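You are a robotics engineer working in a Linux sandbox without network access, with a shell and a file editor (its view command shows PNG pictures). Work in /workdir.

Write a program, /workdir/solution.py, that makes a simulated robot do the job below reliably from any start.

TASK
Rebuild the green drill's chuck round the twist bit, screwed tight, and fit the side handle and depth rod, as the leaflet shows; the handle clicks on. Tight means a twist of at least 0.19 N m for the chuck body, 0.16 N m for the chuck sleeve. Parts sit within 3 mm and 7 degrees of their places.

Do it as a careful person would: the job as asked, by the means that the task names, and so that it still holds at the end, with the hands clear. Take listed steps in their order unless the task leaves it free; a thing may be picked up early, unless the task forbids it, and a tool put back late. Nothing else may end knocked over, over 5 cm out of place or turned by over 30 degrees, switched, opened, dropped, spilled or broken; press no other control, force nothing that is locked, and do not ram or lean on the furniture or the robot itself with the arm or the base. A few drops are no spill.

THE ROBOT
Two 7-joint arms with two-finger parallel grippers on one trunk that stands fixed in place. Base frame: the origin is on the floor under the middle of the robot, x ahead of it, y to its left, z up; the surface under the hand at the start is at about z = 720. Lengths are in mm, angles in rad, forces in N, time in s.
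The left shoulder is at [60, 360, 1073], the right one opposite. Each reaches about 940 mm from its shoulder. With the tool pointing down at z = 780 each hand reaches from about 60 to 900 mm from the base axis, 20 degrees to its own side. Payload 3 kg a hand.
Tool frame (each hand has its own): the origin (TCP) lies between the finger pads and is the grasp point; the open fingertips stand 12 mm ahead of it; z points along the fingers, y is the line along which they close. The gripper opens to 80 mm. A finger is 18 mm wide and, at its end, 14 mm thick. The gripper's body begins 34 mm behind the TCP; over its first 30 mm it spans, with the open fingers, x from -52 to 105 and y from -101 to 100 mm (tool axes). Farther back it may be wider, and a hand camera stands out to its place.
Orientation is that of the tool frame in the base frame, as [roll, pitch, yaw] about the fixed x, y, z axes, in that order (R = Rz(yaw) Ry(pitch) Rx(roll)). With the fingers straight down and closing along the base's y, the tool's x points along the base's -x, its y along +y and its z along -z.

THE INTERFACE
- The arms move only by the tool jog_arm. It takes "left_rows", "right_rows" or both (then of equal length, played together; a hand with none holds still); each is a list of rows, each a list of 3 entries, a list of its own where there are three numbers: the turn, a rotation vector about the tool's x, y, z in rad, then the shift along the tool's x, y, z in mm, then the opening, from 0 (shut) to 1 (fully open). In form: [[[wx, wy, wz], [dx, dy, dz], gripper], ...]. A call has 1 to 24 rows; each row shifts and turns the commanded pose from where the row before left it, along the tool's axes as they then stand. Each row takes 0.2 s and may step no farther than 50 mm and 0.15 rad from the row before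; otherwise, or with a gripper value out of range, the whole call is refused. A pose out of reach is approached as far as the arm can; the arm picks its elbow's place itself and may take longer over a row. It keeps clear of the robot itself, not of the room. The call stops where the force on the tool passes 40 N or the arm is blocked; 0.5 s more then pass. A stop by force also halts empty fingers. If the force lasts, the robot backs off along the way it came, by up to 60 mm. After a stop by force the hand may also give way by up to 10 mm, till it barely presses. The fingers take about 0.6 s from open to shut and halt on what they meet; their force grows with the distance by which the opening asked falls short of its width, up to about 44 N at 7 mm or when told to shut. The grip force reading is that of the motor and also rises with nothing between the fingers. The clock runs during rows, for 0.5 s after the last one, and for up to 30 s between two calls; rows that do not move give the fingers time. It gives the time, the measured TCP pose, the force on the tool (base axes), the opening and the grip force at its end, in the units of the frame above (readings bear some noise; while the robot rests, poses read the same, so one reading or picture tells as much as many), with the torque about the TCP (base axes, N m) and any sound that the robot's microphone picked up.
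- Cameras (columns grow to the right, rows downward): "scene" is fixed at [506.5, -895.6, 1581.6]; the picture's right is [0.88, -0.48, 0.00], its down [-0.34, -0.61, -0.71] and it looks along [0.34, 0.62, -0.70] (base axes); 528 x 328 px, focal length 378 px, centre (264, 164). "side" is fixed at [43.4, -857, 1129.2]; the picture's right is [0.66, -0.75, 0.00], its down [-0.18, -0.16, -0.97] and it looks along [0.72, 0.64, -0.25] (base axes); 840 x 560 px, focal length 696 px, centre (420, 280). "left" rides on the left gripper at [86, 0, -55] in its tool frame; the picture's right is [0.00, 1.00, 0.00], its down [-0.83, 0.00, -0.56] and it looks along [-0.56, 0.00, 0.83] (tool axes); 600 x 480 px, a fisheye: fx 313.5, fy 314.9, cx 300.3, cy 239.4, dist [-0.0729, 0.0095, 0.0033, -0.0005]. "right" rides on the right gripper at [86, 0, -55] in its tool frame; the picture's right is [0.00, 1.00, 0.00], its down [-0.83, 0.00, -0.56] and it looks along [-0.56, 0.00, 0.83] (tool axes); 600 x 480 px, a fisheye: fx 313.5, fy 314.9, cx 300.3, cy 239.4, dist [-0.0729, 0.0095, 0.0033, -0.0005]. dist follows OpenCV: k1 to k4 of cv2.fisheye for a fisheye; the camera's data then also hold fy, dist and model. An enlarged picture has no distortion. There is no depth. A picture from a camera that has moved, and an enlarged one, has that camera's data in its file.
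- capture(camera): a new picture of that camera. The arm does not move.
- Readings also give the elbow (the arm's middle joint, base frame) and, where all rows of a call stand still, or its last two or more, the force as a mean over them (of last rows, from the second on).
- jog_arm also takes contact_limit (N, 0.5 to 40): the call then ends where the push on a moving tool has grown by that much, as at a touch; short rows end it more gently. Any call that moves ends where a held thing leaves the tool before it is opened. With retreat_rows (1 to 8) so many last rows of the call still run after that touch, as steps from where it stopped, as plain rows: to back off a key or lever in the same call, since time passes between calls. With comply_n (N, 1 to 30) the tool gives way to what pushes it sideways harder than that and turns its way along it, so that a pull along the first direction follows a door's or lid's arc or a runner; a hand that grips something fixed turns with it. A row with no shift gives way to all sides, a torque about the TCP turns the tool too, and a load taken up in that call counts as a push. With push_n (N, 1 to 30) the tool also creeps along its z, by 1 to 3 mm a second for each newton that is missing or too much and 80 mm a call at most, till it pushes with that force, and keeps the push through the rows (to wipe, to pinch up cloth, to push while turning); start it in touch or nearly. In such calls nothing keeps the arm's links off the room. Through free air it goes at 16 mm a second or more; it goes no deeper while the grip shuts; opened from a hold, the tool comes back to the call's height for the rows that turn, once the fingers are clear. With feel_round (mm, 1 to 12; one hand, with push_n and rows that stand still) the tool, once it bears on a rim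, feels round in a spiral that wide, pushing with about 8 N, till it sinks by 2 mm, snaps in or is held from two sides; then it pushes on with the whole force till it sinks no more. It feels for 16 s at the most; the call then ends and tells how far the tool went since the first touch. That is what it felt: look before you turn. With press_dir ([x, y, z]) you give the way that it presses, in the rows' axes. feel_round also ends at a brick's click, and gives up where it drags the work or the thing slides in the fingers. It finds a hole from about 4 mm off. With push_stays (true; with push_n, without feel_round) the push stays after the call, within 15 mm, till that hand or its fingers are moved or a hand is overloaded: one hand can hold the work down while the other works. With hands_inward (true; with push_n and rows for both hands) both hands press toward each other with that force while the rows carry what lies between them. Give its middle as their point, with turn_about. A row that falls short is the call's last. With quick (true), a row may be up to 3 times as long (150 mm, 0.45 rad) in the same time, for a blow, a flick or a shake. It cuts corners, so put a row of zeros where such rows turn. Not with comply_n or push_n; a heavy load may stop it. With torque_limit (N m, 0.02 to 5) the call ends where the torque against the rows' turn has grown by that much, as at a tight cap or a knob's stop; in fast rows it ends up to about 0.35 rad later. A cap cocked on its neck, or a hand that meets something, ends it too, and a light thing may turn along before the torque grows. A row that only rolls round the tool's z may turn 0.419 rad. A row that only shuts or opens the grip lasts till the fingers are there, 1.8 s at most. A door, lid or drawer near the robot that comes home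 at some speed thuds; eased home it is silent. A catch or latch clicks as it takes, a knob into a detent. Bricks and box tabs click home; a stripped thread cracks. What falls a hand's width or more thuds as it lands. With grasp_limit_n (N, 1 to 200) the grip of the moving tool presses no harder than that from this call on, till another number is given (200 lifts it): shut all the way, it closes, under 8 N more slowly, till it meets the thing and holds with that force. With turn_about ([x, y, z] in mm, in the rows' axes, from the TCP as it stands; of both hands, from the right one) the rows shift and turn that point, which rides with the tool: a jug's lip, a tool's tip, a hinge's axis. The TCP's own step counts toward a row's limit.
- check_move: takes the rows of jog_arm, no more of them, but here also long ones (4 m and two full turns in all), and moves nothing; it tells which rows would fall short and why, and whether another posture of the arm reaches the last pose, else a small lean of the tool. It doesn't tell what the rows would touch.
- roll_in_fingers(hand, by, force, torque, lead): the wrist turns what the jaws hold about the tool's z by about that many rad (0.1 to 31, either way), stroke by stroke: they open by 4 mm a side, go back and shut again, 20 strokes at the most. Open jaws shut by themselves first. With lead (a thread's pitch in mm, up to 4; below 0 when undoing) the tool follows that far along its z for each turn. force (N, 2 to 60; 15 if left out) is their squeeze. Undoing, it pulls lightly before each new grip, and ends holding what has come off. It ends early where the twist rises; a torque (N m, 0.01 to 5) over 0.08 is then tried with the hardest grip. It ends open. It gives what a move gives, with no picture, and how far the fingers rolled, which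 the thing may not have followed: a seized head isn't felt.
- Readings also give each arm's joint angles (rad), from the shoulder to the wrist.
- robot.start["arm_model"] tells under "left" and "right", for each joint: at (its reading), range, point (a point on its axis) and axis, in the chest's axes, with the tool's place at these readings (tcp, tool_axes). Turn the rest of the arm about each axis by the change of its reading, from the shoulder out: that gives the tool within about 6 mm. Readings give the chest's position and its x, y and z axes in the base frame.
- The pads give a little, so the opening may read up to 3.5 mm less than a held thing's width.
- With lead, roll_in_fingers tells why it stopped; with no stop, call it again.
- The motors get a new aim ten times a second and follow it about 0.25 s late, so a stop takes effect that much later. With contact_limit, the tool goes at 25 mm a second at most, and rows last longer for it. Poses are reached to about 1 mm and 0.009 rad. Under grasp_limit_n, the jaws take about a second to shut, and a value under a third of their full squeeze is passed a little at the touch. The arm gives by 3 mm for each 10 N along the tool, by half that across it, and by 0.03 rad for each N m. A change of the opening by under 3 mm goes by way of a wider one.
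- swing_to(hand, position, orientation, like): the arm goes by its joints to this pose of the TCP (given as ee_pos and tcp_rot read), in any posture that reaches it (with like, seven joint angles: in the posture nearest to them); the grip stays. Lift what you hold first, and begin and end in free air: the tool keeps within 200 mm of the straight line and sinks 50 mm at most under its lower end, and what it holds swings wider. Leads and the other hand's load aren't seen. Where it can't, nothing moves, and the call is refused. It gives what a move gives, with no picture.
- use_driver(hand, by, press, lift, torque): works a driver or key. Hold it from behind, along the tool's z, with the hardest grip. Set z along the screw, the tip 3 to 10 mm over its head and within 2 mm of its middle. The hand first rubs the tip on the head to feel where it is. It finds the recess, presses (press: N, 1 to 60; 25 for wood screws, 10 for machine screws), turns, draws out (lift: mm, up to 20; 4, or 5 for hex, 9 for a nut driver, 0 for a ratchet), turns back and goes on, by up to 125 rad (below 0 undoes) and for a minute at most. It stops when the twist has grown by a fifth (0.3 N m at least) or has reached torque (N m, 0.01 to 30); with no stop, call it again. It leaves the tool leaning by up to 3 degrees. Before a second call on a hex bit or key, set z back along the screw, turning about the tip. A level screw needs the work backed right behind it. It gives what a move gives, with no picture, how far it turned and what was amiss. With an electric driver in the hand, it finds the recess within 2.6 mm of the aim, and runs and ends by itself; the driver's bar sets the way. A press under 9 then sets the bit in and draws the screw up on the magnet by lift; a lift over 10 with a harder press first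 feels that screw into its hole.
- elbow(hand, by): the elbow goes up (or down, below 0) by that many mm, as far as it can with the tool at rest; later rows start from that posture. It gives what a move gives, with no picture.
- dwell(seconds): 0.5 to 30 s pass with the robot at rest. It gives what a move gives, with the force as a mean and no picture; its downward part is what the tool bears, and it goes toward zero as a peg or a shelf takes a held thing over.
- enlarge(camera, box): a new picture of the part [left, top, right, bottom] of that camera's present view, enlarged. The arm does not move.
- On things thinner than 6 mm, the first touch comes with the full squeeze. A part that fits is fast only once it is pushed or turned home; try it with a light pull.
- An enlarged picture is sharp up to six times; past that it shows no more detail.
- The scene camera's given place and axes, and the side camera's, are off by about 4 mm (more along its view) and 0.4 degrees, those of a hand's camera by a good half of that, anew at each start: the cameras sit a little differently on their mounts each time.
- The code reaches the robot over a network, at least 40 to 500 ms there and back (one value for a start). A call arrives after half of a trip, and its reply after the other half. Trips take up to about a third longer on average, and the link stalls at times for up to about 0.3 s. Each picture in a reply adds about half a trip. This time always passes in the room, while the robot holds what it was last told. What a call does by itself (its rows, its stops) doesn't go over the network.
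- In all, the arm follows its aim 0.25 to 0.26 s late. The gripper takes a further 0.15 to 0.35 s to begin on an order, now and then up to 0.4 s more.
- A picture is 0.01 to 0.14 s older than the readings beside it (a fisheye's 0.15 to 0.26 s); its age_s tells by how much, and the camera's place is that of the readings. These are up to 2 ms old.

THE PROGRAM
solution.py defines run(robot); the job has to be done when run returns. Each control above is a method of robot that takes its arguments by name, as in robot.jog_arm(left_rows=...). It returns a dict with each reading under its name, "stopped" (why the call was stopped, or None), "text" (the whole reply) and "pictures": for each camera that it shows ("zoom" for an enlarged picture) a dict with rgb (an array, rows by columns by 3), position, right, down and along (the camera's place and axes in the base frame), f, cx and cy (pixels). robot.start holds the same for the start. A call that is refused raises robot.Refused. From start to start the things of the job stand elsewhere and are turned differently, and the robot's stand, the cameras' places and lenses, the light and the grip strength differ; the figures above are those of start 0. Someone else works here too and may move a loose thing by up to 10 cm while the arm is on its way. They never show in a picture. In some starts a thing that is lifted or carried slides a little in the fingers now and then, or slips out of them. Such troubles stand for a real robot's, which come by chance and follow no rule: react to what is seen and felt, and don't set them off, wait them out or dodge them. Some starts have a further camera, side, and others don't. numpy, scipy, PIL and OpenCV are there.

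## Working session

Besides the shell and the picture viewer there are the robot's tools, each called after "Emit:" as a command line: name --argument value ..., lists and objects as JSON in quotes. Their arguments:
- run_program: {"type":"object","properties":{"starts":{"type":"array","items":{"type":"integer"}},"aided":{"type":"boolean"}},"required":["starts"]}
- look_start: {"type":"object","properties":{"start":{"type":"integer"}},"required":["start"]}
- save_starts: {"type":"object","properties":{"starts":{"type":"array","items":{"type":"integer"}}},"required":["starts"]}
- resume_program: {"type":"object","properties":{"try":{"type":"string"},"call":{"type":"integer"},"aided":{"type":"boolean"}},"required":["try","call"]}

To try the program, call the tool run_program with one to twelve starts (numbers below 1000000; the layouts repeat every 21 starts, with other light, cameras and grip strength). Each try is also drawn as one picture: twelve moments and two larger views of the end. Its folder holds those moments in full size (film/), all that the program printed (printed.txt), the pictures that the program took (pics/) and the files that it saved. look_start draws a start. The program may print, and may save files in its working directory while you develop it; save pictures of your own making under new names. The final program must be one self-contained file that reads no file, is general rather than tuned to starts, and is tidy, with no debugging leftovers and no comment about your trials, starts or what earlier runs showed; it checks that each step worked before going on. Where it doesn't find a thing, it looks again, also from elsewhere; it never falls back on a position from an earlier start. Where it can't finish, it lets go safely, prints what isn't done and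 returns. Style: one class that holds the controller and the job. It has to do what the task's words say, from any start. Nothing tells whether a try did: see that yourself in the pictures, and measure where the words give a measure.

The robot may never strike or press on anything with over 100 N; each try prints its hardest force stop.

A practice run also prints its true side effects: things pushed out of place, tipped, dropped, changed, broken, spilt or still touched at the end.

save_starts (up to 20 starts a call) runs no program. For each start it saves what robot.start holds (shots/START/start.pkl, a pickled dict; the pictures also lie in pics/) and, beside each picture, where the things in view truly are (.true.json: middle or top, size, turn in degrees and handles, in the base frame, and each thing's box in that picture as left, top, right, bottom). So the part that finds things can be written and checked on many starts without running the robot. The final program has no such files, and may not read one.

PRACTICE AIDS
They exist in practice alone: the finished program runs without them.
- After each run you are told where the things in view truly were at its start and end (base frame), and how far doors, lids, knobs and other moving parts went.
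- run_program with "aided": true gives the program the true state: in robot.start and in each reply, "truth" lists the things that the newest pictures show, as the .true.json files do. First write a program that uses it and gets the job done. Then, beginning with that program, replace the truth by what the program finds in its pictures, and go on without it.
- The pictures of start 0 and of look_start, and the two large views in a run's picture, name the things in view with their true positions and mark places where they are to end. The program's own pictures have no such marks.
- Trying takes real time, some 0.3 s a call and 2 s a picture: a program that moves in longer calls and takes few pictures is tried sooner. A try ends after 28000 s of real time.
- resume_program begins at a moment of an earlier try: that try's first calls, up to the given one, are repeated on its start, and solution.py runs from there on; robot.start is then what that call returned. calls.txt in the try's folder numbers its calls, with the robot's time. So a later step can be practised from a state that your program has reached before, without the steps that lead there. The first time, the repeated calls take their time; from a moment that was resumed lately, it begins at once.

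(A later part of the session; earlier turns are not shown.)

```bash
cd /workdir && ls runs/046_start218/pics | grep png | head -60 | tr '\n' ' '; echo; ls runs/046_start215/pics | grep png | head -50 | tr '\n' ' '; echo; cat mont.py; cat dev.py | head -120; cat lg.sh
```

```text
000_left.png 000_right.png 000_scene.png 000_side.png 004_zoom.png 005_zoom.png 010_zoom.png 011_zoom.png 014_right.png 018_left.png 019_zoom.png 020_zoom.png 021_zoom.png 026_zoom.png 027_zoom.png 033_zoom.png 039_zoom.png 040_zoom.png 052_zoom.png 053_zoom.png 065_zoom.png 066_zoom.png 079_zoom.png 080_zoom.png 091_zoom.png 092_zoom.png 101_zoom.png 102_zoom.png 112_zoom.png 113_zoom.png 123_zoom.png 134_zoom.png 141_zoom.png 142_zoom.png 146_zoom.png 155_zoom.png 164_zoom.png 205_zoom.png 215_zoom.png 221_left.png 224_zoom.png 227_zoom.png 231_zoom.png 254_zoom.png 259_zoom.png 264_right.png 268_zoom.png 271_zoom.png 275_zoom.png 290_left.png 293_zoom.png 296_zoom.png 302_zoom.png 314_left.png 318_zoom.png 321_zoom.png 327_zoom.png 348_zoom.png 354_zoom.png 364_zoom.png 
000_left.png 000_right.png 000_scene.png 000_side.png 004_zoom.png 005_zoom.png 010_zoom.png 011_zoom.png 014_right.png 018_left.png 019_zoom.png 020_zoom.png 021_zoom.png 022_zoom.png 027_zoom.png 028_zoom.png 033_zoom.png 041_zoom.png 042_zoom.png 051_zoom.png 052_zoom.png 068_zoom.png 069_zoom.png 077_zoom.png 078_zoom.png 087_zoom.png 088_zoom.png 095_zoom.png 096_zoom.png 101_zoom.png 118_zoom.png 123_zoom.png 135_zoom.png 191_zoom.png 211_zoom.png 217_zoom.png 226_zoom.png 246_zoom.png 254_zoom.png 267_zoom.png 289_zoom.png 295_zoom.png 307_zoom.png 318_zoom.png 319_zoom.png 320_zoom.png 321_zoom.png 333_zoom.png 340_zoom.png 346_zoom.png 
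import sys,cv2,numpy as np
out,cols,w=sys.argv[1],int(sys.argv[2]),int(sys.argv[3]); ims=[]
for f in sys.argv[4:]:
    im=cv2.imread(f); h=w; s=min(w/im.shape[1],h/im.shape[0]); im=cv2.resize(im,None,fx=s,fy=s,interpolation=cv2.INTER_AREA)
    c=np.zeros((h,w,3),np.uint8); c[:im.shape[0],:im.shape[1]]=im[:h,:w]; cv2.putText(c,f.split('/')[-1][:-4],(3,14),0,0.45,(0,255,255),1); ims.append(c)
while len(ims)%cols: ims.append(np.zeros_like(ims[0]))
cv2.imwrite(out,np.vstack([np.hstack(ims[i:i+cols]) for i in range(0,len(ims),cols)]))
"""dev harness: records replies, logs to log.txt, draws overlays"""
import pickle, os, time, sys, glob, traceback, shutil, builtins, numpy as np, cv2
import main
from main import *
np.set_printoptions(precision=2, suppress=True, linewidth=220)
LOG=None
def log(*a):
    if LOG: LOG.write(' '.join(str(x) for x in a)+'\n'); LOG.flush()
    else: builtins.print(*a)
def dec(r):
    for p in r.get('pictures',{}).values(): p['rgb']=cv2.imdecode(p['rgb'],1)
    return r
def load(run,n): return dec(pickle.load(open(f'/workdir/runs/{run}/rec/{n:04d}.pkl','rb'))[2])
def views(run): return pickle.load(open(f'/workdir/runs/{run}/views.pkl','rb'))
def view(run,n,V=None):
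    d=(V or views(run))[n]; p=list(load(run,n)['pictures'].values())[0]
    return view_of(p,d['camera'],d['hiders']),d
def fmt(T): return f"{T[:3,3]} yaw{np.degrees(yaw_of(T)):.1f} tilt{np.degrees(np.arccos(np.clip(T[2,2],-1,1))):.1f}"
class Rec:
    """records replies; replays the first `upto` calls of run `src` before going live"""
    def __init__(s, robot, src=None, upto=0, save=True):
        s._r=robot; s.n=0; s.src=src and f'/workdir/runs/{src}'; s.upto=upto; s.save=save; s.truth={}; s.cpu=time.process_time()
        s.Refused=robot.Refused if robot is not None else type('Refused',(Exception,),{})
        s.start=pickle.load(open(f'{s.src}/rec/start.pkl','rb')) if src else robot.start
        if save: os.makedirs('rec',exist_ok=True); pickle.dump(s.start,open('rec/start.pkl','wb'))
    def __getattr__(s,name):
        def f(**kw):
            s.n+=1; cpu=time.process_time()-s.cpu
            if s.n<=s.upto:
                fn=f'{s.src}/rec/{s.n:04d}.pkl'
                if not os.path.exists(fn): raise SystemExit('end of record')
                n0,k0,r=pickle.load(open(fn,'rb'))
                if n0!=name: raise SystemExit(f'replay differs at {s.n}: {n0} vs {name}')
                if s.save: os.link(fn,f'rec/{s.n:04d}.pkl')
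                dec(r)
            else:
                try: r=getattr(s._r,name)(**kw)
                except s.Refused as e: log('REFUSED',name,e); s.n-=1; raise
                if s.save:
                    c=dict(r); c['pictures']={k:{**p,'rgb':cv2.imencode('.png',p['rgb'])[1]} for k,p in r.get('pictures',{}).items()}
                    pickle.dump((name,kw,c),open(f'rec/{s.n:04d}.pkl','wb'))
            s.t=r.get('time',0)
            if name not in('enlarge','capture') and not (name=='dwell' and kw['seconds']<=.5):
                h=kw.get('hand') or ('left' if 'left_rows' in kw else 'right')
                o=' '.join(f"{k.replace('_rows','').replace('contact_limit','cl')}={len(v) if 'rows' in k else v}" for k,v in kw.items() if k not in('press_dir','like','orientation','position'))
                ex=[l for l in r['text'].split('\n') if not l.startswith(('time','left','right','chest','stops so far'))]
                ex=' | '.join(ex); ex=ex.replace(' (left hand)','').replace(' (right hand)','')
                if 'changed by as much' in ex: ex=ex[:ex.index('the force on the tool changed')]+'CONTACT'+(ex[ex.index('heard'):] if 'heard' in ex else '')
                fr=sys._getframe(1); st=[]
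                while fr:
                    if fr.f_code.co_filename.endswith('main.py') and fr.f_code.co_name not in('call','jog','play','go','run','attempt'): st.append(fr.f_code.co_name)
                    fr=fr.f_back
                log(f"#{s.n} t={r.get('time')} {'<'.join(st[:2])} {'' if name=='jog_arm' else name} {o} p={r.get(h+'_ee_pos')} F={r.get(h+'_ft_force')} Mz={r.get(h+'_moment')[2]} w={r.get(h+'_width')} {'cpu%.1f'%cpu if cpu>1.5 else ''} {ex[:330]}".replace(', ',' '))
            if r.get('truth'): s.last_truth=r['truth']
            s.cpu=time.process_time()
            return r
        return f
def overlay(view,form,T,text=''):
    im=(255*(np.clip(np.exp(view.log)-12,0,255)[:,:,::-1]/255.)**.7).astype(np.uint8).copy()
    for u,v in project(view,apply(T,seen_edges(view,form,T)[:,:3]))-.5:
        if abs(u)<3000 and abs(v)<3000: cv2.circle(im,(int(u*16),int(v*16)),20,(0,255,0),-1,cv2.LINE_AA,4)
    cv2.putText(im,text,(4,im.shape[0]-10),0,.7,(0,255,255),2)
    return im
NAMES={'HANDLE':'handle','BODY':'body','FACE':'body','SLEEVE':'sleeve','JAW':'jaw','BIT':'bit','ROD':'rod'}
def form_name(form):
    for k,v in vars(main).items():
        if v is form: return k
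    for k in NAMES:
        v=getattr(main,k)
        if form.solids and v.solids and form.solids[0] is v.solids[0]: return k
    return 'X'
def true_of(rec,name,near):
    c=[t for t in getattr(rec,'last_truth',[]) if name in t['name']]
    return min(c,key=lambda t:np.linalg.norm(near-t['centre'])) if c else None
def rig(rec,pics=True):
    fit0=main.fit
    def fit1(views,form,T,*a,**k):
        P,share=fit0(views,form,T,*a,**k); nm=form_name(form); who=sys._getframe(1).f_code.co_name
        if who=='measure': who=sys._getframe(2).f_code.co_name
        txt=''
        if nm in NAMES:
            full=getattr(main,'BODY' if nm=='FACE' else nm).points; c=apply(P,(full.min(0)+full.max(0))/2); t=true_of(rec,NAMES[nm],c)
            if t: txt=f"err{np.round(c-t['centre'],1)} true yaw{t['yaw']} tilt{t['tilt']} z{t['foot_top_z']}"
        log('  fit',rec.n,who,nm,fmt(P),f'share={share:.2f}',txt)
        if pics:
            os.makedirs('ov',exist_ok=True)
            for i,v in enumerate(views): cv2.imwrite(f'ov/{rec.n:04d}_{who}_{nm}{i}.jpg',overlay(v,form,P,f'{share:.2f}'))
        return P,share
    main.fit=fit1
    def say(*a): log('>>>',rec.n,*a); builtins.print(f'#{rec.n} t={rec.t}',*a)
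    main.print=say
    pic0=Job.picture; rec.views={}
    def pic1(self,hand,*a,**k):
        v=pic0(self,hand,*a,**k); fr=sys._getframe(1); st=[]
        while fr: st.append(fr.f_code.co_name); fr=fr.f_back
        rec.views[rec.n]=dict(hand=hand,camera=v.camera,hiders=v.hiders,T=self.tool(hand),hold=self.held and self.held.hold,part=self.held and self.held.part.name,stack=st,truth=getattr(rec,'last_truth',None),width=self.width(hand))
        if pics: pickle.dump(rec.views,open('views.pkl','wb'))
        return v
    Job.picture=pic1
    plan0=Job.plan
    def plan1(self,part,*a,**k):
        t0=time.process_time(); r=plan0(self,part,*a,**k)
        if r is None: log('  plan none',part.name); return r
        w,e=r[:2]
        log('  plan',part.name,w.hand,'grip',([g is w.grip for g in part.grips]+[True]).index(True),'at',np.round(split(w.hand,w.place@w.grip.pose)/([1]*3+[DEG]*4)),'to',np.round(split(w.hand,e.place@w.grip.pose)/([1]*3+[DEG]*4)),r[2],f'{w.cost:.2f} {e.cost:.2f} cpu{time.process_time()-t0:.1f}')
        return r
    Job.plan=plan1
def go(robot,src=None,upto=0,job=None):
    global LOG
    LOG=open('log.txt','w'); shutil.copy('/workdir/main.py','main_used.py')
    rec=Rec(robot,src,upto); rig(rec)
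    try: (job or Job)(rec).run()
    except Exception: log(traceback.format_exc()); builtins.print(traceback.format_exc()[-500:])
    log('END t',rec.t,'cpu',time.process_time())
if __name__=='__main__':
    rec=Rec(None,sys.argv[1],10**6,save=False); os.chdir('/workdir/tmp'); rig(rec); Job(rec).run()
#!/bin/bash
# lg.sh RUN from to [width]: log between two call numbers
awk -v a=$2 -v b=$3 '/^#/{n=substr($1,2)+0} /^  fit/{n=$2} n>=a && n<=b' runs/$1/log.txt | sed 's/grasp_limit_n=200//; s/ Mz=[^ ]*//' | cut -c1-${4:-190}
```

```bash
cd /workdir && A=runs/046_start218/pics; B=runs/046_start215/pics; python3 mont.py tmp/h_miss.png 6 260 $A/079_zoom.png $A/080_zoom.png $A/091_zoom.png $A/092_zoom.png $A/101_zoom.png $A/102_zoom.png $A/112_zoom.png $A/113_zoom.png $A/123_zoom.png $A/134_zoom.png $A/141_zoom.png $A/142_zoom.png $B/051_zoom.png $B/052_zoom.png $B/068_zoom.png $B/069_zoom.png $B/077_zoom.png $B/078_zoom.png $B/087_zoom.png $B/088_zoom.png $B/095_zoom.png $B/096_zoom.png
```

```text
(no output)
```

View /workdir/tmp/h_miss.png

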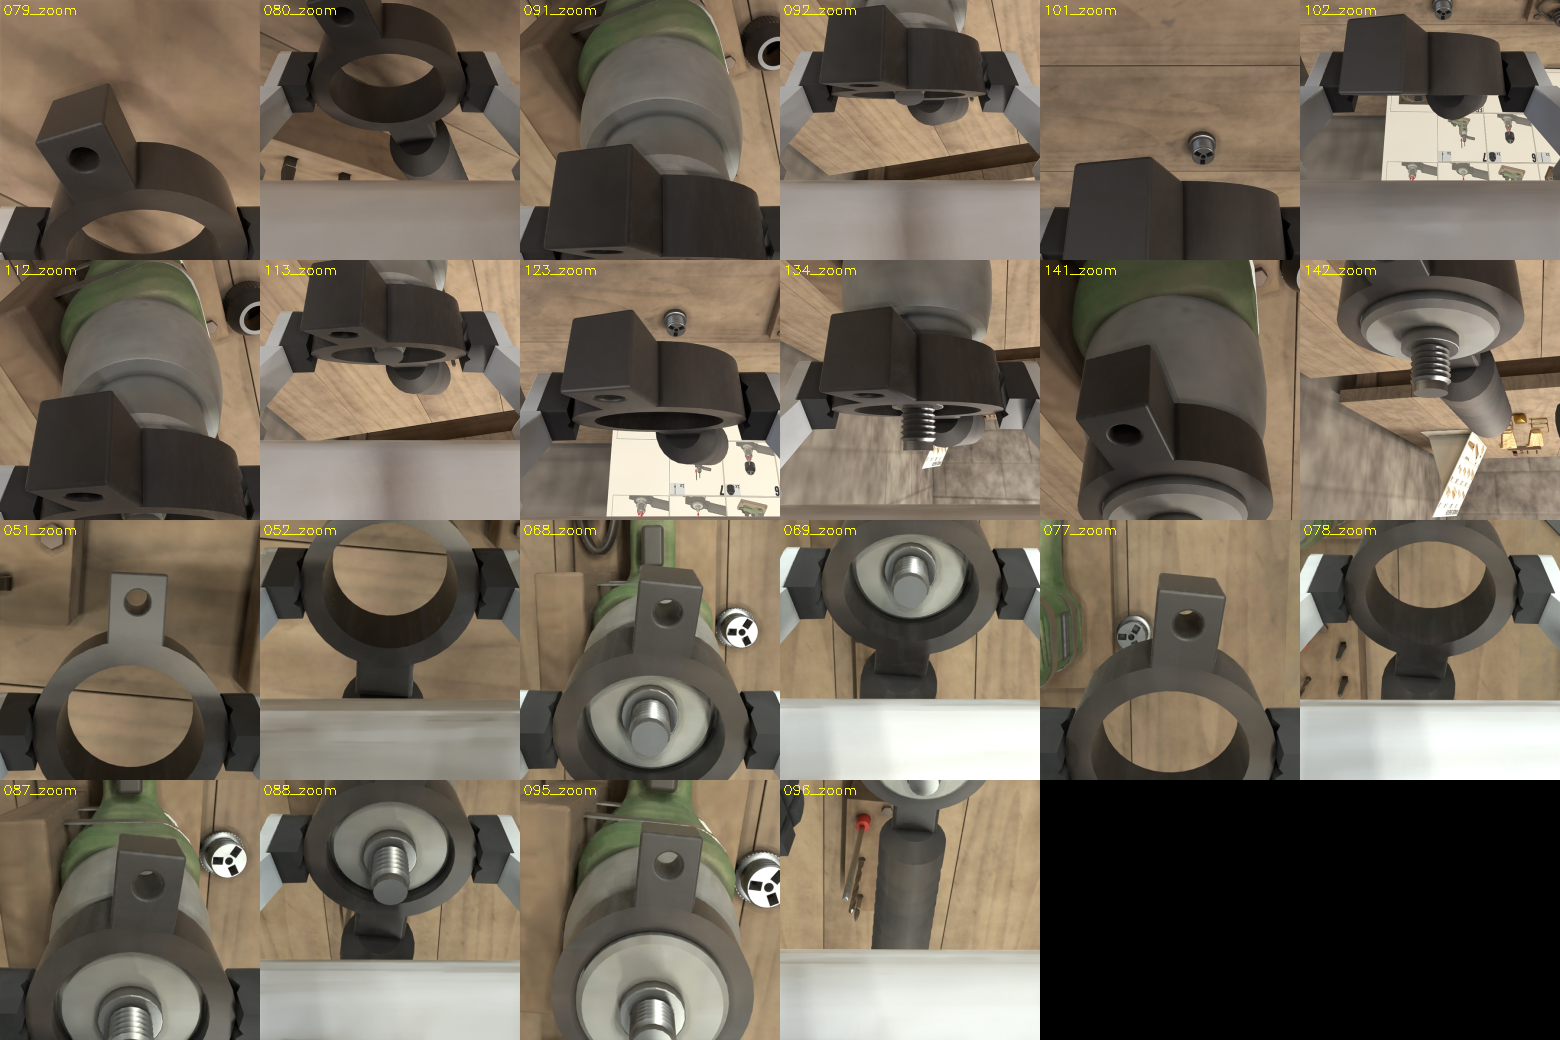

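```bash
cd /workdir && for d in runs/045_* runs/046_*; do cmp -s $d/solution.py solution.py || echo "DIFFERS $d"; echo "$(basename $d) slips=$(grep -c 'slipped' $d/printed.txt) | $(tail -1 $d/printed.txt | cut -c1-110)"; done; cat runs/045_*/printed.txt runs/046_*/printed.txt | grep Trouble | sort | uniq -c | sort -rn; grep -nE "open\(|pickle|truth|import dev|sys\.path" solution.py
```

```text
045_start200 slips=0 | The chuck is rebuilt and tight; the side handle and the depth rod are on.
045_start201 slips=0 | The chuck is rebuilt and tight; the side handle and the depth rod are on.
045_start202 slips=2 | The chuck is rebuilt and tight; the side handle and the depth rod are on.
045_start203 slips=0 | The chuck is rebuilt and tight; the side handle and the depth rod are on.
045_start204 slips=1 | Not fitted: twist bit, chuck sleeve, depth rod; the twist bit is nowhere to be seen.
045_start205 slips=2 | The chuck is rebuilt and tight; the side handle and the depth rod are on.
045_start206 slips=0 | The chuck is rebuilt and tight; the side handle and the depth rod are on.
045_start207 slips=0 | The chuck is rebuilt and tight; the side handle and the depth rod are on.
045_start208 slips=4 | The chuck is rebuilt and tight; the side handle and the depth rod are on.
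045_start209 slips=5 | The chuck is rebuilt and tight; the side handle and the depth rod are on.
045_start210 slips=0 | The chuck is rebuilt and tight; the side handle and the depth rod are on.
045_start211 slips=2 | The chuck is rebuilt and tight; the side handle and the depth rod are on.
046_start212 slips=4 | The chuck is rebuilt and tight; the side handle and the depth rod are on.
046_start213 slips=3 | The chuck is rebuilt and tight; the side handle and the depth rod are on.
046_start214 slips=3 | The chuck is rebuilt and tight; the side handle and the depth rod are on.
046_start215 slips=0 | The chuck is rebuilt and tight; the side handle and the depth rod are on.
046_start216 slips=0 | The chuck is rebuilt and tight; the side handle and the depth rod are on.
046_start217 slips=1 | The chuck is rebuilt and tight; the side handle and the depth rod are on.
046_start218 slips=5 | The chuck is rebuilt and tight; the side handle and the depth rod are on.
046_start219 slips=0 | The chuck is rebuilt and tight; the side handle and the depth rod are on.
046_start220 slips=6 | The chuck is rebuilt and tight; the side handle and the depth rod are on.
046_start221 slips=0 | The chuck is rebuilt and tight; the side handle and the depth rod are on.
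     14 Trouble: the chuck jaw slipped out of the fingers.
      7 Trouble: the twist bit slipped out of the fingers.
      6 Trouble: the chuck body slipped out of the fingers.
      5 Trouble: the twist bit is nowhere to be seen.
      5 Trouble: the chuck sleeve slipped out of the fingers.
      4 Trouble: the side handle slipped out of the fingers.
      3 Trouble: the side handle does not go in.
      2 Trouble: the depth rod slipped out of the fingers.
      1 Trouble: the side handle had to be drawn into the open.
      1 Trouble: the depth rod had to be moved into the open.
      1 Trouble: the depth rod does not go in.
      1 Trouble: the chuck sleeve had to be raked into the open.
      1 Trouble: the chuck jaw is not where it was.
```

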